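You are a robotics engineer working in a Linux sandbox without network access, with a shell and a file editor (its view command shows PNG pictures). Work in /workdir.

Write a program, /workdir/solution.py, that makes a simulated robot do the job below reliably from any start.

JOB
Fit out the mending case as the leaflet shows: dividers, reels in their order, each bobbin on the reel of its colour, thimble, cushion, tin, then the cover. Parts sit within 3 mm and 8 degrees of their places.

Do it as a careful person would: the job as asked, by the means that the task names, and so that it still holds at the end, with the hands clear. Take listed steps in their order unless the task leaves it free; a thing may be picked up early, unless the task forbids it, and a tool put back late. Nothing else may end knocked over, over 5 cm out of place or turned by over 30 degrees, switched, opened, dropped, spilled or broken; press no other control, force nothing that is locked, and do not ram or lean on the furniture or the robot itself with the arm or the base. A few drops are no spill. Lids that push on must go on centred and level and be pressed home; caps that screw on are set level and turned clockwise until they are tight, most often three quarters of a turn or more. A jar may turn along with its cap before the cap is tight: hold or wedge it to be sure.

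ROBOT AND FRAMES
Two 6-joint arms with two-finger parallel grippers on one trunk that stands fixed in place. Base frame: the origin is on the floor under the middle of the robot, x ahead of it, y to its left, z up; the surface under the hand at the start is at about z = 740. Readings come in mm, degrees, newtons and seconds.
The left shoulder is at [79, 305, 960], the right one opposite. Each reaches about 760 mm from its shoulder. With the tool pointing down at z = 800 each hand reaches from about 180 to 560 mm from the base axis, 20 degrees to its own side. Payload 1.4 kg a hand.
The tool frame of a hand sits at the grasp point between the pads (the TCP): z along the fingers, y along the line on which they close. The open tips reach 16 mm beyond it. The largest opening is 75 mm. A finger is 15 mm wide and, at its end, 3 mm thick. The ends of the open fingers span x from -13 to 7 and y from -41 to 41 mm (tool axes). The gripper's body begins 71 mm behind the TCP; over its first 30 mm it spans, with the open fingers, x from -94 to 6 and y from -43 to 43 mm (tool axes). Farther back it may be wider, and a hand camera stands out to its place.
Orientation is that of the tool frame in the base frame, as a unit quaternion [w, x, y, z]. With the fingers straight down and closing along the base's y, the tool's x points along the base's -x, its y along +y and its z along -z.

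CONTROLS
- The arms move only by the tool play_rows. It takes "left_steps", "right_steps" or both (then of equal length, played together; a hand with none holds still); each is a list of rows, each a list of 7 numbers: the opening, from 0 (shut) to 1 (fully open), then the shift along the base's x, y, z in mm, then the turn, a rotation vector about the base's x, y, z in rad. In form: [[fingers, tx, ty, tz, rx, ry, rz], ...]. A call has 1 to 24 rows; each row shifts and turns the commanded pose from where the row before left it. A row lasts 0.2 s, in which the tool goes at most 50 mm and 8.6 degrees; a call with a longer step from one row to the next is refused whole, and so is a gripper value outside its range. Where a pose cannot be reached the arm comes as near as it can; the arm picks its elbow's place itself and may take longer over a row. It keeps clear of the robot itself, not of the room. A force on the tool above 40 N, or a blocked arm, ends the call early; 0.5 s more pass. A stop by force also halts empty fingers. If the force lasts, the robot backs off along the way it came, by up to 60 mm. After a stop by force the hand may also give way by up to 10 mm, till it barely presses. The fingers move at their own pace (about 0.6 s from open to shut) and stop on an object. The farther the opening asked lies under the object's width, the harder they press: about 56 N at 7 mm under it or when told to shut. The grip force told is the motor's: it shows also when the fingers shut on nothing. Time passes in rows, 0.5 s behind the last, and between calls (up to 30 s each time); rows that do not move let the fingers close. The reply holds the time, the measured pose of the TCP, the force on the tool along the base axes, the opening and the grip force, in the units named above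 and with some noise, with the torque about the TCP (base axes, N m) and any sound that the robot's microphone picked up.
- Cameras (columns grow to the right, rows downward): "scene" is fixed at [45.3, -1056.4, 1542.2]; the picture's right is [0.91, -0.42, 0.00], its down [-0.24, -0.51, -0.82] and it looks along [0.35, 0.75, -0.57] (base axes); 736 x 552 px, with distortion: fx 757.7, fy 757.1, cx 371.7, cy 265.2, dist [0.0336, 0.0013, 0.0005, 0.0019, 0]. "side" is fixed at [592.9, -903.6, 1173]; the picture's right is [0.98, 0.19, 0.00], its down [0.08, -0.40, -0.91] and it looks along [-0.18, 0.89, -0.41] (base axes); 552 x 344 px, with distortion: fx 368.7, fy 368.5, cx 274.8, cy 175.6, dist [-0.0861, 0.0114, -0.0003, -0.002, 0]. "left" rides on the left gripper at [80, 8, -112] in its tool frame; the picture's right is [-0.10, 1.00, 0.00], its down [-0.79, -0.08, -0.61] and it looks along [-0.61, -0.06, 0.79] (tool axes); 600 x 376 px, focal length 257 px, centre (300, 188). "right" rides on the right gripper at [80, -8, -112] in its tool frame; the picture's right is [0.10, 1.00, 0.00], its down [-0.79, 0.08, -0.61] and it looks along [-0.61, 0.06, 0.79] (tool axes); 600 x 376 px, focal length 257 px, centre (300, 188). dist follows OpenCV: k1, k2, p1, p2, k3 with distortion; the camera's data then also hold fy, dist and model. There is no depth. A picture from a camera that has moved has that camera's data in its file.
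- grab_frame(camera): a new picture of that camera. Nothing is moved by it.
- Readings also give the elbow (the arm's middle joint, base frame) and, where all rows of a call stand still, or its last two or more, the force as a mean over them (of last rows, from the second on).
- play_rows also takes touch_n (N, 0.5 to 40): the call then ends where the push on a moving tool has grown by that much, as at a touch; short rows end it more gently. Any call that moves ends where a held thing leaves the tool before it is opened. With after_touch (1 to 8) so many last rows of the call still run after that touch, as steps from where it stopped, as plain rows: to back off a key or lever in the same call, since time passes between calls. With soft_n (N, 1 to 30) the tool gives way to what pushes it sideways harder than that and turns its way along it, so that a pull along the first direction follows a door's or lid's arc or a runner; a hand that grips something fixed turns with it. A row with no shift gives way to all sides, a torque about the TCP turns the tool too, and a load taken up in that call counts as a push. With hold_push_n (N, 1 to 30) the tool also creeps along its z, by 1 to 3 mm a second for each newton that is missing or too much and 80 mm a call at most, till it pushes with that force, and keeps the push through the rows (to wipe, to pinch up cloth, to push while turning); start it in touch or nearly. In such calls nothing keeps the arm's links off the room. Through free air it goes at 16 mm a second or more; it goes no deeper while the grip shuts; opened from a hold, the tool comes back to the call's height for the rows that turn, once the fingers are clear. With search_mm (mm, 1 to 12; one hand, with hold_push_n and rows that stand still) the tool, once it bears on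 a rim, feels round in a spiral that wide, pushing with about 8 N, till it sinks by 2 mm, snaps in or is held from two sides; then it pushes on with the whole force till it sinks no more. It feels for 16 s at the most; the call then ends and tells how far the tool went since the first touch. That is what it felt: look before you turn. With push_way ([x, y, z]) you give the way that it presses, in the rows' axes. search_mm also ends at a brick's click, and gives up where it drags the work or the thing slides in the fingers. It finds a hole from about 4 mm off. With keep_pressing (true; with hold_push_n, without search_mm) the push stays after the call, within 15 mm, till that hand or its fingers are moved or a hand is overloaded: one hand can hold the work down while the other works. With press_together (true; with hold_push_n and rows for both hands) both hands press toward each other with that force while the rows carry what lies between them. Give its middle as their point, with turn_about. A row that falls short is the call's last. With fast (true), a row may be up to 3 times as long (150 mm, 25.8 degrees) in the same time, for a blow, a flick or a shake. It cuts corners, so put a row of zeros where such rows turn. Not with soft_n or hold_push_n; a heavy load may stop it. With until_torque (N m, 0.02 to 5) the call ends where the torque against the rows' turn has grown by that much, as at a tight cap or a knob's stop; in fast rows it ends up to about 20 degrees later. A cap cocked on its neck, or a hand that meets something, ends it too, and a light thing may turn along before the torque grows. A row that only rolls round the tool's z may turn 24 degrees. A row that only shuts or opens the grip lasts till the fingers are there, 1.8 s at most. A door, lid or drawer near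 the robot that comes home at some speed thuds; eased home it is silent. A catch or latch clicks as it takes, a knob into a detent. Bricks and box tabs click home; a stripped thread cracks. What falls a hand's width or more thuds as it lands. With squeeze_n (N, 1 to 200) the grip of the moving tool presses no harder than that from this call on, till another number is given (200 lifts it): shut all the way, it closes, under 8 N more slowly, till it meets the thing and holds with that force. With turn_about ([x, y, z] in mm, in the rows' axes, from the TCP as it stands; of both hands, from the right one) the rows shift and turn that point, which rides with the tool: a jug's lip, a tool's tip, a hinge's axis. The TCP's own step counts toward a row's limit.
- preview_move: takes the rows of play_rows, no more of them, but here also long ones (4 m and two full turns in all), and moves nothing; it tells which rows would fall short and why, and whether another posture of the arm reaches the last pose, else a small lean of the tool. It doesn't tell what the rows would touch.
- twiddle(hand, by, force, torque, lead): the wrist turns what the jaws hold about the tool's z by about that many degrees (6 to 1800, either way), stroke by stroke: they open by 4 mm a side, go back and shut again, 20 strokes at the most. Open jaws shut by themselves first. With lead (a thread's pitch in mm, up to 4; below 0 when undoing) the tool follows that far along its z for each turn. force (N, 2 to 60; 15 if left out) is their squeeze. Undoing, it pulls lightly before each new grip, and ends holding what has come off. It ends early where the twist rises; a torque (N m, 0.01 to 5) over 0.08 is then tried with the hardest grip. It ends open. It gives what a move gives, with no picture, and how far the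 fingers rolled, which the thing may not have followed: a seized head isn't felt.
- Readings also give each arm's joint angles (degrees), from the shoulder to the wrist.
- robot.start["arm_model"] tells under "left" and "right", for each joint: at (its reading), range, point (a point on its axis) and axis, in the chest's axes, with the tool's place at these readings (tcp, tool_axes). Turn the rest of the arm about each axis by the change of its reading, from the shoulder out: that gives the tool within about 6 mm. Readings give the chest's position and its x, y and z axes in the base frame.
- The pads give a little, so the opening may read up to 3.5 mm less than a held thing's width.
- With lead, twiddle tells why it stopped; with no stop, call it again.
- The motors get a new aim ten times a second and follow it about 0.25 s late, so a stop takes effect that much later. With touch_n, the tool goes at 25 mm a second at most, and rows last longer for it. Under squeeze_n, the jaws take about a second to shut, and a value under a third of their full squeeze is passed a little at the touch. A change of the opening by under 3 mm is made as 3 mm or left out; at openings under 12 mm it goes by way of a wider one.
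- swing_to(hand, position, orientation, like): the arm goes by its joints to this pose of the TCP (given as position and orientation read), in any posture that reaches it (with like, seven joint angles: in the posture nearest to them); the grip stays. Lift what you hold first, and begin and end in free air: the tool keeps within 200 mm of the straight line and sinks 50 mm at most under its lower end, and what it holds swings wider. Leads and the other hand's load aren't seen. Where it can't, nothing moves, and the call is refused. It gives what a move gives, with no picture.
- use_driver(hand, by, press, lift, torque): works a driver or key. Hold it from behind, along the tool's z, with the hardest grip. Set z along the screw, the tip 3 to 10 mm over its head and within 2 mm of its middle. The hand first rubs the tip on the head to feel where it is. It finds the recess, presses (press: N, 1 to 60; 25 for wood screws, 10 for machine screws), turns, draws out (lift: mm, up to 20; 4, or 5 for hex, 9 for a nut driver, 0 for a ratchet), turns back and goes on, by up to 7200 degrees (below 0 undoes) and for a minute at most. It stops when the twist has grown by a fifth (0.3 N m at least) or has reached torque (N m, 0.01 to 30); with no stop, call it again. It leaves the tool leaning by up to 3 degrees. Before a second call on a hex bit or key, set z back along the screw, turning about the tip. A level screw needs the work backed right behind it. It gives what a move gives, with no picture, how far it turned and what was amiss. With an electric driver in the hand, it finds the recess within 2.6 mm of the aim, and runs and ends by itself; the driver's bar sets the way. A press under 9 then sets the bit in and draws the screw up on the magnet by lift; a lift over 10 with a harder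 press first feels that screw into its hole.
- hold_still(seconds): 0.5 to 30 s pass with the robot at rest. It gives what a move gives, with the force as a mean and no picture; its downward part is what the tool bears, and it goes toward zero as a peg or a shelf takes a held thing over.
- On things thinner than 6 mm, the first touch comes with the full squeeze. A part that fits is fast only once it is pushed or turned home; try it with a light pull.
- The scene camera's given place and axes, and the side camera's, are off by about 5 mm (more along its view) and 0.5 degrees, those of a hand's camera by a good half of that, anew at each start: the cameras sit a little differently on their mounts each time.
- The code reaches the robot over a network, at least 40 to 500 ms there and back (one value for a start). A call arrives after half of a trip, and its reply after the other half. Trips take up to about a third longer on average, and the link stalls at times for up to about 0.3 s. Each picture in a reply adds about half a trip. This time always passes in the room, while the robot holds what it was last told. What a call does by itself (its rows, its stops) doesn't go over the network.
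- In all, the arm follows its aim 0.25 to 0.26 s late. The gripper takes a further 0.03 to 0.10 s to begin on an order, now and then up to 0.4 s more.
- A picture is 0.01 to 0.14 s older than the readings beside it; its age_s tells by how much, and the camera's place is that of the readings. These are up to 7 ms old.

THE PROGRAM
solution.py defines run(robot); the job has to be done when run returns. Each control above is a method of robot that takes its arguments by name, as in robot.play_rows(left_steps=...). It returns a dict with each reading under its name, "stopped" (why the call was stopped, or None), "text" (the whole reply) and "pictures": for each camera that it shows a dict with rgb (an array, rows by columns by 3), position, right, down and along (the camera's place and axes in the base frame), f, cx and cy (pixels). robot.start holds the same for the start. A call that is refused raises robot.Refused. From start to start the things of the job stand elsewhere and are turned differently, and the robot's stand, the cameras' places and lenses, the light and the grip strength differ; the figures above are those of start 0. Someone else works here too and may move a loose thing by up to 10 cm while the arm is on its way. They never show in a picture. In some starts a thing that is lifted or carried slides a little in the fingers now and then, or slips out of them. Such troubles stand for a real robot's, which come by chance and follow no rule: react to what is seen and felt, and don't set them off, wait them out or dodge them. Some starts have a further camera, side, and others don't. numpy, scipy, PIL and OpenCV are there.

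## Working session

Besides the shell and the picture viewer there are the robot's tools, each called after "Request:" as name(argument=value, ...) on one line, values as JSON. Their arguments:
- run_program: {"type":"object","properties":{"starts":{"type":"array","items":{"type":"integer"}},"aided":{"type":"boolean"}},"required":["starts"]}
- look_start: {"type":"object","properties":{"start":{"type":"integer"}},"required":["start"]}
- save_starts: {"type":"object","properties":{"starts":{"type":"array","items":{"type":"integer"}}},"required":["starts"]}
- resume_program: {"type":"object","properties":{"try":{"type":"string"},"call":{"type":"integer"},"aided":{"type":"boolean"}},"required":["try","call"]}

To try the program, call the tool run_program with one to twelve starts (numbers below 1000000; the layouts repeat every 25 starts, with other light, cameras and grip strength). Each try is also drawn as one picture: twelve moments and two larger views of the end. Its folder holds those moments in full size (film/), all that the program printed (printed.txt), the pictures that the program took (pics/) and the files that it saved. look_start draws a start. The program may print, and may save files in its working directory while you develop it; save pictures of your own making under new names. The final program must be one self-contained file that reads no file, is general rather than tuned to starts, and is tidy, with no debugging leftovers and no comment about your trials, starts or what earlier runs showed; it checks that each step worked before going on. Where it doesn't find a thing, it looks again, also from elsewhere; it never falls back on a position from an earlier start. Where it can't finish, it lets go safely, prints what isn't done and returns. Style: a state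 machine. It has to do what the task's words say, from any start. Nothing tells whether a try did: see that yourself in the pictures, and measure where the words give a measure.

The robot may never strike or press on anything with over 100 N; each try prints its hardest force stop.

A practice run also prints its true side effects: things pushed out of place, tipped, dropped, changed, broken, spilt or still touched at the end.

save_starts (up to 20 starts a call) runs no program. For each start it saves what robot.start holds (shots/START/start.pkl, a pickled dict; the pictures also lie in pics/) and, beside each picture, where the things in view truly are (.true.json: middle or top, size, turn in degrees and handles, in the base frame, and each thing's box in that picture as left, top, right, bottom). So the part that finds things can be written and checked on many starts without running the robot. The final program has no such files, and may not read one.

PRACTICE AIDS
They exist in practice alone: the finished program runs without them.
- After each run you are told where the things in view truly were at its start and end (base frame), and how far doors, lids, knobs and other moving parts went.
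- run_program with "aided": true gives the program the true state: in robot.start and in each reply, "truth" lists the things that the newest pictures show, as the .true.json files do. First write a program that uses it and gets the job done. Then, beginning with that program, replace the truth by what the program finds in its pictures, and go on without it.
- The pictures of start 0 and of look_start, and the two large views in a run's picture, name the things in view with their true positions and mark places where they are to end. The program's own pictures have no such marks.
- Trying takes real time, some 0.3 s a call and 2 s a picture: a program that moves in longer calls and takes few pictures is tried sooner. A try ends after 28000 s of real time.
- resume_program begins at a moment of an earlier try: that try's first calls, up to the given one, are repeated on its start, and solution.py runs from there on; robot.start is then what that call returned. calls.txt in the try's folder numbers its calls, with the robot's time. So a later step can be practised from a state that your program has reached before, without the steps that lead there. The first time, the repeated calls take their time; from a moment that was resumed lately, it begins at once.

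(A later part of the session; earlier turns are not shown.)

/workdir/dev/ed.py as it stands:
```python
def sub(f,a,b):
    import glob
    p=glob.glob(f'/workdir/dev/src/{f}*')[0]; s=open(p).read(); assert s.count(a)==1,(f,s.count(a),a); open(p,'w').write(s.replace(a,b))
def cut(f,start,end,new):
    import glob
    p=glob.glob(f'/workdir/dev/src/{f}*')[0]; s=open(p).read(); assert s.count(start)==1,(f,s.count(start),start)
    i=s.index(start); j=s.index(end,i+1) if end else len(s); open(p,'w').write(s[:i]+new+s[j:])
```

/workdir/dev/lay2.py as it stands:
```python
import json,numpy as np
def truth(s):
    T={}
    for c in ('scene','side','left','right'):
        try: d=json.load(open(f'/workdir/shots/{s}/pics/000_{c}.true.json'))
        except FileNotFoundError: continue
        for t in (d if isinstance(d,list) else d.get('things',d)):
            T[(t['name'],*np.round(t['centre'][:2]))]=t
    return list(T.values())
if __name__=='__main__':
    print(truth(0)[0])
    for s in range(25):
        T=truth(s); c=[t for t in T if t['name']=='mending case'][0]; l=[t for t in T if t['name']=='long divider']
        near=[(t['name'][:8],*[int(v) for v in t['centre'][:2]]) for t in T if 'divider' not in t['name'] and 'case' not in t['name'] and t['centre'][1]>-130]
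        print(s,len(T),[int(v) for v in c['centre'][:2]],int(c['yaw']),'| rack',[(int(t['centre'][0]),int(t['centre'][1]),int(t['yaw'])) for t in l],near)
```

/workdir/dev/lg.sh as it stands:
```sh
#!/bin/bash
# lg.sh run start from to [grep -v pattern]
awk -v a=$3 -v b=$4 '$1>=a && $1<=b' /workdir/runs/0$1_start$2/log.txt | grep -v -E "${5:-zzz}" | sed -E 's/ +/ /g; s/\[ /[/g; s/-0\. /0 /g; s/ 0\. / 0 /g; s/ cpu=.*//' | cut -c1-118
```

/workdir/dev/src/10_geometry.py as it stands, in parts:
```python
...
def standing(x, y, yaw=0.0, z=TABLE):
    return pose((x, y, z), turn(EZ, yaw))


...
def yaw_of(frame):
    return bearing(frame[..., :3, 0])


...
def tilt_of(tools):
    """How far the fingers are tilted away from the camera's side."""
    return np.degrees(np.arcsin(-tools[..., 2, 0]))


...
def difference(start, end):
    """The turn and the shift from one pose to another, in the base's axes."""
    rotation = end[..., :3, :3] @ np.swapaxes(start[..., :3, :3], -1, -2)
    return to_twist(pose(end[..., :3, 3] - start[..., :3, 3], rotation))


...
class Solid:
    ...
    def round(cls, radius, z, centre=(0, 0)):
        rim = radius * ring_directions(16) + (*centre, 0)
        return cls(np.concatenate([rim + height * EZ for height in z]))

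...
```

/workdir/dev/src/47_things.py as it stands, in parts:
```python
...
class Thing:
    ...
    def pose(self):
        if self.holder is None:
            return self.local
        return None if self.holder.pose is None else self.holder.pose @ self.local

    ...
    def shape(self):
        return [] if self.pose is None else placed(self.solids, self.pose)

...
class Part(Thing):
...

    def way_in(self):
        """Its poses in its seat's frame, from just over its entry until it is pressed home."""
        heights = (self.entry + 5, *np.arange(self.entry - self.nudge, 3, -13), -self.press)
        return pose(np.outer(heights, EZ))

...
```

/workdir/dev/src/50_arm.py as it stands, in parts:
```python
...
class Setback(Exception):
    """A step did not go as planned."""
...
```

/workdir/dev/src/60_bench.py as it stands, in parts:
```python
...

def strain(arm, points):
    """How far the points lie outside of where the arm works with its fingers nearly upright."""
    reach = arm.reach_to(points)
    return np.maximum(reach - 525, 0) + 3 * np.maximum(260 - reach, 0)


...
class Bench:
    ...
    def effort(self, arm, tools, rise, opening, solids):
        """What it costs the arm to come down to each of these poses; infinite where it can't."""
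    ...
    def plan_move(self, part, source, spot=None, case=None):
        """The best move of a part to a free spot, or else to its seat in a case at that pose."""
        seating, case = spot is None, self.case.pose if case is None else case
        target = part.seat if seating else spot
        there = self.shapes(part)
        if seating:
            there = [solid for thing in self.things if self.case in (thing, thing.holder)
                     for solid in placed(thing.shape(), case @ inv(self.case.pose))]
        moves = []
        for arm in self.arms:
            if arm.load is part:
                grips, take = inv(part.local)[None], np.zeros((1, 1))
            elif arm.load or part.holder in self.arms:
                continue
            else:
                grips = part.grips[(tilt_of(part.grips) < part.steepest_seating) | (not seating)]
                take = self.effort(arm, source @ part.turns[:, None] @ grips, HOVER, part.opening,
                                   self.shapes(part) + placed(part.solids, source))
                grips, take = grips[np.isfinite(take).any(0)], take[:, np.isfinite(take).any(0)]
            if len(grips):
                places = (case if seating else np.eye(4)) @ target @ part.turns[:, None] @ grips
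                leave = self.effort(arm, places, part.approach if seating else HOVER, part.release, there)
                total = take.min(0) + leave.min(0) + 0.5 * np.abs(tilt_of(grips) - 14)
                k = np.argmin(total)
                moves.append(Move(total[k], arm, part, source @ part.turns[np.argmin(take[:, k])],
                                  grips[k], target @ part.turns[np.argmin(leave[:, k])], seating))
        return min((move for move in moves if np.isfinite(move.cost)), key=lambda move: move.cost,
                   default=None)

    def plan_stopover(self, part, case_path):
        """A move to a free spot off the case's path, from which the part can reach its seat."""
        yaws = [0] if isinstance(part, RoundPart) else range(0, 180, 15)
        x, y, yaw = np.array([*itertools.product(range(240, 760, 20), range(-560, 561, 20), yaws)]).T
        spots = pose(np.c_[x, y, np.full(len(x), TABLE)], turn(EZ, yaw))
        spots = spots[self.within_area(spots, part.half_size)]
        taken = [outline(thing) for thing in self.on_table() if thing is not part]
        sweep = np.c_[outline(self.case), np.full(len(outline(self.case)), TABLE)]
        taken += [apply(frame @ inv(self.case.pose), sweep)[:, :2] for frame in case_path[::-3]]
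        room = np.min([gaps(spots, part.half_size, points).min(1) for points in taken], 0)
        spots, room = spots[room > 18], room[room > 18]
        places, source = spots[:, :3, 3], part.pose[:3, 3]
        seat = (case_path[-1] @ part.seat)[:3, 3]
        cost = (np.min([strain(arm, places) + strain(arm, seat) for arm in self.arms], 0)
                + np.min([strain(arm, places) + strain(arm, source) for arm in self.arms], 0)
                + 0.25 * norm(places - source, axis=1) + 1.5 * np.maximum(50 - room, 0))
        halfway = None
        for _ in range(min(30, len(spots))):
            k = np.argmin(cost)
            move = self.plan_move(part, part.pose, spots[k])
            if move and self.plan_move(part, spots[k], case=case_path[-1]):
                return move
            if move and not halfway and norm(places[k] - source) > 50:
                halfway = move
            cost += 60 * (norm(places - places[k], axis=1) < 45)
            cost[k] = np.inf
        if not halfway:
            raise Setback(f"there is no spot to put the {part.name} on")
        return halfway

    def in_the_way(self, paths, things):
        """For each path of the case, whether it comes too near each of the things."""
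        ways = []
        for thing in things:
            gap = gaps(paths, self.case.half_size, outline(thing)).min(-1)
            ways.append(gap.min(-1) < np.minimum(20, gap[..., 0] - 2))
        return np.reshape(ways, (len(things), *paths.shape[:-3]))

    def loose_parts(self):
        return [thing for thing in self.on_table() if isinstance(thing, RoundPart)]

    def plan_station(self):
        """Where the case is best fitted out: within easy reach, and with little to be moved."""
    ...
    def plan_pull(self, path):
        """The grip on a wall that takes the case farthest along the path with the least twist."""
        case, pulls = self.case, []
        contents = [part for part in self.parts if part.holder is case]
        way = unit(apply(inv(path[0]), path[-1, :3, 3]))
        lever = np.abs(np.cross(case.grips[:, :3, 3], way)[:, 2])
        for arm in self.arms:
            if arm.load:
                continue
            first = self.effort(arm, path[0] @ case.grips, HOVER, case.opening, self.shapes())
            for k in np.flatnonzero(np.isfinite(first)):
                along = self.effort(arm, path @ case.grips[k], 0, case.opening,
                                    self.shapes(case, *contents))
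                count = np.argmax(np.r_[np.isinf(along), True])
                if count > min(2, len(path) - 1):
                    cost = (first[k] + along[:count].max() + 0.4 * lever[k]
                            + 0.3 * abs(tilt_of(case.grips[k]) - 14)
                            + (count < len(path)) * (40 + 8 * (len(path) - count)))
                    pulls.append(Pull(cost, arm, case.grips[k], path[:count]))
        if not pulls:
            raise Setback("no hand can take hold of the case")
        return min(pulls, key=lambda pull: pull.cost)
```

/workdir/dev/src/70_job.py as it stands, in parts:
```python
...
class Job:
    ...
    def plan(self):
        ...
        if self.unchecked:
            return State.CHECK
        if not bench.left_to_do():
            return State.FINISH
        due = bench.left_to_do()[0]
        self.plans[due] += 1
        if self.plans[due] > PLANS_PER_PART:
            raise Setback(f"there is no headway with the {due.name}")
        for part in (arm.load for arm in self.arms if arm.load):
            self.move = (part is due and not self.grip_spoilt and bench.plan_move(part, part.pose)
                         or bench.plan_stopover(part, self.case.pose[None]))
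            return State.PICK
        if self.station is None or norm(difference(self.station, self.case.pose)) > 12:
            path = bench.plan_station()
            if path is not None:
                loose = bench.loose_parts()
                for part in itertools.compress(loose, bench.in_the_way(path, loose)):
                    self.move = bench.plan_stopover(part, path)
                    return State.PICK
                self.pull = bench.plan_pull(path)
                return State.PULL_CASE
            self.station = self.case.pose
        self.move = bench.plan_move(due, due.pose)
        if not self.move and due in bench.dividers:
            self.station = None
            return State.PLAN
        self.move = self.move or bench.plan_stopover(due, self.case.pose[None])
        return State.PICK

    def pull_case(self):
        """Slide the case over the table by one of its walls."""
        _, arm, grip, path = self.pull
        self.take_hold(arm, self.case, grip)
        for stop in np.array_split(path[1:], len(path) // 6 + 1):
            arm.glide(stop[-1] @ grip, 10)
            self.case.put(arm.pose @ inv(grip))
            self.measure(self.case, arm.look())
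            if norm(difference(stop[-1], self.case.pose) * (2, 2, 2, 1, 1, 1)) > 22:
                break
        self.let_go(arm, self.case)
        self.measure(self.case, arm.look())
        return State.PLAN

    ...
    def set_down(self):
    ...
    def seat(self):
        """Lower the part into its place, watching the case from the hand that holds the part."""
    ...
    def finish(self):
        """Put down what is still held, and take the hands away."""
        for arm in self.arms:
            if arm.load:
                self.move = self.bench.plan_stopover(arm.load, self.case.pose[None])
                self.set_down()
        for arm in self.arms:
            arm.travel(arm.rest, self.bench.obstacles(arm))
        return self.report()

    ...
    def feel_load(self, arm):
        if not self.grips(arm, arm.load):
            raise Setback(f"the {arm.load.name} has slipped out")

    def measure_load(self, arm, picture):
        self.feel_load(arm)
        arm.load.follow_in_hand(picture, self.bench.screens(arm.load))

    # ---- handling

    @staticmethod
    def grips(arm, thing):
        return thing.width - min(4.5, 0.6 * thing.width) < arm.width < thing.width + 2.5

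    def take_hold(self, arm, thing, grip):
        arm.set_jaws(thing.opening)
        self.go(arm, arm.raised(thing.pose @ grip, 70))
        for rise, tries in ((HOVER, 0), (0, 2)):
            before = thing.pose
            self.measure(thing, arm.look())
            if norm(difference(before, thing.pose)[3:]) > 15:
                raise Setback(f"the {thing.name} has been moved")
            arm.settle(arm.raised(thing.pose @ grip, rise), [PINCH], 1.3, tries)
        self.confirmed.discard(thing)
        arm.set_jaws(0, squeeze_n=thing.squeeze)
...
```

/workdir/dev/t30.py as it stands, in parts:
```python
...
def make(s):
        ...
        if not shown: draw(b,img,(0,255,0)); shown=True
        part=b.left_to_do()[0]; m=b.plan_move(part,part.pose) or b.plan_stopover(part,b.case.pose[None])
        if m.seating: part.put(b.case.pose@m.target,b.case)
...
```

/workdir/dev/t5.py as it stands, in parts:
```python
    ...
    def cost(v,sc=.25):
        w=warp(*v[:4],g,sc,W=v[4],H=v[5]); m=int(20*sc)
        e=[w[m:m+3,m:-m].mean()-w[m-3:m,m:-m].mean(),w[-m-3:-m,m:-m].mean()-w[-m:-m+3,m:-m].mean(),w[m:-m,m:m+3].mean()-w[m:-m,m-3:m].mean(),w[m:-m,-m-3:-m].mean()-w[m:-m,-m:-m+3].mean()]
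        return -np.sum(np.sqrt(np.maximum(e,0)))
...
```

```bash
cd /workdir; dev/lg.sh 21 9 289 400 "fit case|STATE PLAN"; cat dev/t30.out | sed -E 's/ (rre|bre|gre|rbo|bbo|gbo|ldi|s[123]|tth|ccu|tti):[lr][0-9]+\/[0-9]+//g' | cut -c1-200
```

```text
289 STATE PICK short divider 1 left tilt 25 cost 60 from [388. 387.] yaw 93 to [-60. 0.] yaw -90 seat True t=338
293 fit short divider 1 3 1.00 89 [0 0 0.3 -0.7 -0.7 0.2]
296 fit short divider 1 3 1.00 84 [0 0.1 -0.3 -1.8 0.1 -1. ]
299 hold short divider 1 [-0.2 -0.1 -0.1 0 -0.6 0.4] F [0.1 -0.1 0.5] w 3.0
303 fit short divider 1 3 0.71 20 [0. 0 -0.1 -0.2 -0.2 -0.3]
303 STATE SEAT t=353
307 fit short divider 1 3 0.68 19 [0 0 -0.1 0.1 -0.1 0.1]
311 sight 1.5 [-0.2 0 0.2 -1.2 0.6 -1.2] F [0.1 -1.9 0.4] w 3.0
315 sight 1.3 [-0.2 0.1 0.1 -1.1 -0.6 -1.3] F [1. -0.6 -1.4] w 3.0
321 sight 1.2 [0.1 1.5 0 -1. -0.6 0 ] F [0.6 1.1 10.7] w 3.0
321 lower True [0.1 1.5 0 -1. -0.6 0 ] F [0.6 1.1 10.7]
325 STATE CHECK t=379
330 fit short divider 1 3 1.00 80 [0 -0.2 0 0 0 -0.1]
330 PRINT in place: short divider 1
330 STATE PICK short divider 2 left tilt 25 cost 61 from [348. 385.] yaw 93 to [0. 0.] yaw -90 seat True t=384
334 fit short divider 2 3 1.00 89 [0 0 0.1 -1. -0.8 -0.1]
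337 fit short divider 2 3 0.99 82 [0. 0.1 -0.1 -0.6 0.1 -1.2]
339 hold short divider 2 [0.1 0.1 0.1 -0.3 0.5 -0.3] F [0.1 0.5 0 ] w 3.0
343 fit short divider 2 3 0.71 20 [0 0 -0.1 -0.1 -0.2 -0.2]
343 STATE SEAT t=399
347 fit short divider 2 3 0.61 17 [0 0 -0.1 0.1 0 0 ]
351 sight 2.1 [0 0.1 0.1 -0.9 1.8 -0.4] F [-1.1 1.4 -0.2] w 3.0
354 sight 1.0 [-0.1 0.1 -0.2 0.6 -0.6 -0.6] F [-0.3 1.4 -0.8] w 3.0
360 sight 1.3 [0.1 2. 0 -1.2 0.6 -0.2] F [-0.6 3. 8.8] w 3.0
360 lower True [0.1 2. 0 -1.2 0.6 -0.2] F [-0.6 3. 8.8]
364 STATE CHECK t=423
369 fit short divider 2 3 1.00 80 [0 -0.6 0 0 0 0.2]
369 PRINT in place: short divider 2
369 STATE PICK short divider 3 left tilt 25 cost 61 from [308. 382.] yaw 93 to [60. 0.] yaw -90 seat True t=429
373 fit short divider 3 3 1.00 88 [0. 0 0.2 -0.6 -0.8 -0.2]
376 fit short divider 3 3 1.00 83 [0. 0 0 -0.5 0.4 -0.3]
378 hold short divider 3 [0. 0.2 -0.1 0.6 -0.3 0.3] F [0.4 0.4 3.6] w 3.0
382 fit short divider 3 3 0.71 20 [0. 0 -0.1 -0.7 -0.2 -0.9]
382 STATE SEAT t=443
386 fit short divider 3 3 0.86 24 [0. -0.1 -0.1 0.6 -0.1 -0.2]
389 sight 1.4 [-0.1 -0.3 0.2 -0.8 0.9 0.7] F [0.3 1.5 -0.1] w 3.0
392 sight 0.3 [0 -0.3 0.1 0.1 0.2 0.7] F [-2.4 0.7 0 ] w 3.0
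398 sight 0.8 [-0.2 1.4 0.2 -0.8 0 0.1] F [0.2 1. 7.8] w 3.0
398 lower True [-0.2 1.4 0.2 -0.8 0 0.1] F [0.2 1. 7.8]
0 11 clear thimble l15 PULL r [123. -31.] t15 [   0. -106.   10.] -> [460. -40.] 10/10 ~bbo:r40/14 ~cco:l35/26 cco:l25/19
1 5 ~bbo:r35/11 ~cco:l50/35 cco:l25/16
2 4 cco:l20/11
3 93 ~bbo:r15/1 ~gbo:l40/19 ~ccu:r25/6 ~cco:l50/32 ~cco:l35/21 ~cco:l35/21 ~cco:l35/21 ~cco:l35/21 ~cco:l35/21 ~cco:l35/21 ~cco:l35/21 ~cco:l35/21 ~cco:l35/21 ~cco:l35/21 ~cco:l35/21 ~cco:l35/21 ~cco:
4 22 clear black reel r15 clear black bobbin l15 PULL l [-95. -67.] t30 [ -60. -185.  -24.] -> [480.  40.] 20/20 ~rre:r45/17 ~rbo:r15/1 ~gbo:r40/13 ~ccu:r55/21 ~cco:l60/39 ~cco:l65/68 cco:r25/18
5 19 clear blue reel r15 clear black reel l15 clear blue bobbin l15 PULL r [95. 67.] t30 [  60. -131.  -99.] -> [440.  60.] 18/18 ~rre:r15/1 ~rbo:r45/18 ~cco:l45/29 cco:l15/9
6 11 clear tin l15 PULL r [-92. -67.] t15 [  0. -94. -51.] -> [440.  60.] 10/10 ~bbo:r15/1 ~cco:l55/37 cco:r20/13
7 13 clear black reel r15 clear green bobbin r15 PULL l [25. 67.] t30 [-30. -78. -78.] -> [400.  40.] 12/12 cco:l25/21
8 15 clear green bobbin r15 clear tin l15 PULL r [-98. -67.] t45 [  30. -138.  -76.] -> [480.  60.] 16/16 ~bbo:r45/16 ~ccu:r55/21 ~cco:l55/37 cco:r25/26
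9 21 clear blue reel r15 clear black reel r15 clear red bobbin l15 clear green bobbin r30 PULL r [-92. -67.] t15 [   0.  -99. -137.] -> [400. -40.] 16/16 ~cco:l35/21 cco:l20/11
10 13 clear black reel r15 clear cushion l15 PULL l [-25.  67.] t30 [   0. -166.  -48.] -> [440.   0.] 16/16 ~rre:r45/18 ~cco:l55/36 cco:l20/10
11 16 clear blue reel r15 clear red bobbin l15 clear thimble r15 PULL l [38. 67.] t45 [   0. -181.   10.] -> [440.   0.] 17/17 ~cco:l50/35 cco:l25/31
12 23 clear black reel r30 clear blue bobbin l15 clear black bobbin r15 clear thimble r15 clear tin r15 PULL l [ 82. -67.] t45 [   0. -148. -104.] -> [440. -20.] 17/17 ~bre:l57/22 ~cco:l55/44 cco:l20/
13 21 clear black reel r15 clear red bobbin r15 clear green bobbin r25 clear black bobbin r15 PULL l [25. 67.] t30 [-45. -69. -89.] -> [420.  20.] 14/14 s3:l-5/85 ~bre:r45/16 ~gre:r50/19 ~cco:l35/29 c
14 7 PULL l [35. 67.] t30 [ -15. -126.  -60.] -> [440.  40.] 13/13 ~cco:l45/31 cco:l20/18
15 15 clear red reel r15 clear thimble r15 PULL r [-92. -67.] t15 [  60.  -76. -164.] -> [440. -20.] 20/20 ~bre:r45/16 ~bbo:r55/41 ~cco:l65/47 cco:l15/10
16 8 PULL l [35. 67.] t30 [ -15. -120.  -70.] -> [420.  40.] 13/13 ~tth:r35/11 ~cco:l45/34 cco:l20/14
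17 77 clear red reel r15 clear red bobbin r15 clear green bobbin l20 clear tin r15 PULL l [123.  41.] t45 [   0. -212.   13.] -> [480. -20.] 19/19 ~ccu:r35/13 ~cco:l70/46 ~cco:l50/32 ~cco:l50/32 ~cco:
18 87 PULL l [123. -31.] t15 [   0.  -23. -130.] -> [480.   0.] 13/13 ~bre:l45/16 ~bre:l40/14 ~cco:l55/34 ~cco:l30/17 ~cco:l30/17 ~cco:l30/17 ~cco:l30/17 ~cco:l30/17 ~cco:l30/17 ~cco:l30/17 ~cco:l30/1
19 14 clear cushion l15 PULL l [-123.  -31.] t15 [  15. -127.  -92.] -> [480.  20.] 15/15 ~bre:r57/24 ~bre:r15/2 ~rbo:r40/17 ~bbo:r15/2 ~cco:l55/35 cco:r25/14
20 10 clear black reel r15 PULL l [ 85. -67.] t30 [  45. -106.    9.] -> [420.   0.] 13/13 cco:l25/61
21 11 clear green bobbin l15 PULL l [ 88. -67.] t15 [   0. -100.  -94.] -> [400. -20.] 13/13 ~ccu:l57/22 ~tti:r45/16 ~cco:l55/36 cco:l20/10
22 10 clear cushion l15 PULL l [22. 67.] t45 [   0. -145.  -38.] -> [380.  20.] 14/14 ~cco:l30/17 cco:l20/14
23 9 PULL l [-92. -67.] t15 [  0. -61. -39.] -> [440.  60.] 8/8 ~bre:r45/17 ~gbo:l55/87 ~bbo:r20/4 ~cco:l45/29 cco:l20/14
24 7 PULL l [25. 67.] t30 [ 30. -53.   8.] -> [400.  40.] 8/8 cco:l25/36
```

```bash
cd /workdir/dev; cat > t55.py <<'E'
from t30 import *
for s,case in ((3,None),(17,(480,-20)),(18,(480,0))):
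    b=make(s)
    if case: b.case.put(standing(*case,yaw_of(b.case.pose)))
    for p in b.parts[:-1]: p.put(b.case.pose@p.seat,b.case)
    c=b.cover
    print(s,b.case.pose[:2,3],yaw_of(b.case.pose))
    for arm in b.arms:
        places=b.case.pose@c.seat@c.turns[:,None]@c.grips
        e=b.effort(arm,places,c.approach,c.release,b.case.shape()).min(0); t=tilt_of(c.grips).round()
        print(arm.side,{int(x):round(e[t==x].min(),0) if np.isfinite(e[t==x].min()) else None for x in np.unique(t)[:7]})
E
python t55.py | sed 's/np.float64//g'
```

```text
3 [503. 145.] -88.0
right {10: None, 15: None, 20: None, 25: None, 30: None, 35: None, 40: (22.0)}
left {10: (2.0), 15: (0.0), 20: (0.0), 25: (0.0), 30: (0.0), 35: (0.0), 40: (0.0)}
17 [480. -20.] 82.0
right {10: None, 15: (9.0), 20: (0.0), 25: (0.0), 30: (0.0), 35: (0.0), 40: (0.0)}
left {10: None, 15: None, 20: (8.0), 25: (0.0), 30: (0.0), 35: (0.0), 40: (0.0)}
18 [480.   0.] 90.0
right {10: None, 15: None, 20: (0.0), 25: (0.0), 30: (0.0), 35: (0.0), 40: (0.0)}
left {10: None, 15: None, 20: (0.0), 25: (0.0), 30: (0.0), 35: (0.0), 40: (0.0)}
```

```bash
cd /workdir/dev; python - <<'E'
from ed import *
sub('60',"grips = part.grips[(tilt_of(part.grips) < part.steepest_seating) | (not seating)]","grips = part.grips[(part.too_steep(part.grips) < 20) | (not seating)]")
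sub('60',"""                total = take.min(0) + leave.min(0) + 0.5 * np.abs(tilt_of(grips) - 14)
""","""                total = (take.min(0) + leave.min(0) + 0.5 * np.abs(tilt_of(grips) - 14)
                         + 20 * seating * part.too_steep(grips))
""")
sub('47',"    def way_in(self):\n        \"\"\"Its poses","""    def too_steep(self, grips):
        \"\"\"By how much the grips are tilted more than is good for seating it.\"\"\"
        return np.maximum(tilt_of(grips) - self.steepest_seating, 0)

    def way_in(self):
        \"\"\"Its poses""")
sub('60','''        """A move to a free spot off the case's path, from which the part can reach its seat."""''','''        """A move to a free spot off the case's path; its cost includes the way on to the seat."""''')
cut('60',"        halfway = None\n","    def in_the_way(",'''        moves = []
        for _ in range(min(30, len(spots))):
            k = np.argmin(cost)
            move = self.plan_move(part, part.pose, spots[k])
            onward = move and self.plan_move(part, spots[k], case=case_path[-1])
            if onward:
                moves.append(move._replace(cost=move.cost + onward.cost + 40))
                if not part.too_steep(onward.grip):
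                    break
            elif move and norm(places[k] - source) > 50:
                moves.append(move._replace(cost=1000 + cost[k]))
            cost += 60 * (norm(places - places[k], axis=1) < 45)
            cost[k] = np.inf
        return cheapest(moves)

    def plan_next(self, part):
        """The part's move to its seat, unless it gets there better by way of a stopover."""
        move = self.plan_move(part, part.pose)
        if move and not part.too_steep(move.grip):
            return move
        return cheapest([move, self.plan_stopover(part, self.case.pose[None])])

''')
sub('60',"""        return min((move for move in moves if np.isfinite(move.cost)), key=lambda move: move.cost,
                   default=None)
""","""        return cheapest(moves)
""")
sub('60',"def strain(arm, points):",'''def cheapest(plans):
    plans = [plan for plan in plans if plan and np.isfinite(plan.cost)]
    return min(plans, key=lambda plan: plan.cost, default=None)


def strain(arm, points):''')
sub('60',"        return min(pulls, key=lambda pull: pull.cost)","        return cheapest(pulls)")
cut('70',"        for part in (arm.load for arm in self.arms if arm.load):","    def pull_case(",'''        for part in (arm.load for arm in self.arms if arm.load):
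            if part is due and not self.grip_spoilt:
                return self.begin(part, bench.plan_next(part))
            return self.begin(part, bench.plan_stopover(part, self.case.pose[None]))
        if self.station is None or norm(difference(self.station, self.case.pose)) > 12:
            path = bench.plan_station()
            if path is not None:
                loose = bench.loose_parts()
                for part in itertools.compress(loose, bench.in_the_way(path, loose)):
                    return self.begin(part, bench.plan_stopover(part, path))
                self.pull = bench.plan_pull(path)
                return State.PULL_CASE
            self.station = self.case.pose
        return self.begin(due, bench.plan_next(due))

''')
sub('70',"    # ---- handling\n","""    # ---- handling

    def begin(self, part, move):
        if not move:
            self.station = None
            raise Setback(f"no way was found to move the {part.name}")
        self.move = move
        return State.PICK
""")
sub('70',"""            if arm.load:
                self.move = self.bench.plan_stopover(arm.load, self.case.pose[None])
                self.set_down()""","""            if arm.load:
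                self.begin(arm.load, self.bench.plan_stopover(arm.load, self.case.pose[None]))
                self.set_down()""")
s=open('t30.py').read().replace("m=b.plan_move(part,part.pose) or b.plan_stopover(part,b.case.pose[None])","m=b.plan_next(part)"); open('t30.py','w').write(s)
E
python t30.py "[3,17,18,4,0]" | sed -E 's/ (rre|bre|gre|rbo|bbo|gbo|ldi|s[123]|tth|ccu|tti):[lr]([0-9]|[12][0-9]|30)\/[0-9]+//g' | cut -c1-220
echo '{"until":"job.link.readings[\"time\"]>1700 or sum(job.setbacks.values())>9"}' > cfg.json
```

```text
3 16 ~bbo:r15/76 ~gbo:l40/95 ~ccu:r25/89 ~cco:l50/178 cco:l30/104
17 25 clear red reel r15 clear red bobbin r15 clear green bobbin l20 clear tin r15 PULL l [123.  41.] t45 [   0. -212.   13.] -> [480. -20.] 19/19 ~ccu:r35/94 ~cco:l70/335 cco:l35/250
18 16 PULL l [123. -31.] t15 [   0.  -23. -130.] -> [480.   0.] 13/13 ~bre:l45/76 ~bre:l40/74 ~cco:l55/174 cco:l30/100
4 23 clear black reel r15 clear black bobbin l15 PULL l [-95. -67.] t30 [ -60. -185.  -24.] -> [480.  40.] 20/20 ~rre:r45/88 ~rbo:r15/120 ~gbo:r40/95 ~ccu:r55/101 ~cco:l60/284 ~cco:l65/144 cco:r25/18
0 11 clear thimble l15 PULL r [123. -31.] t15 [   0. -106.   10.] -> [460. -40.] 10/10 ~bbo:r40/89 ~cco:l35/85 cco:l25/19
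```

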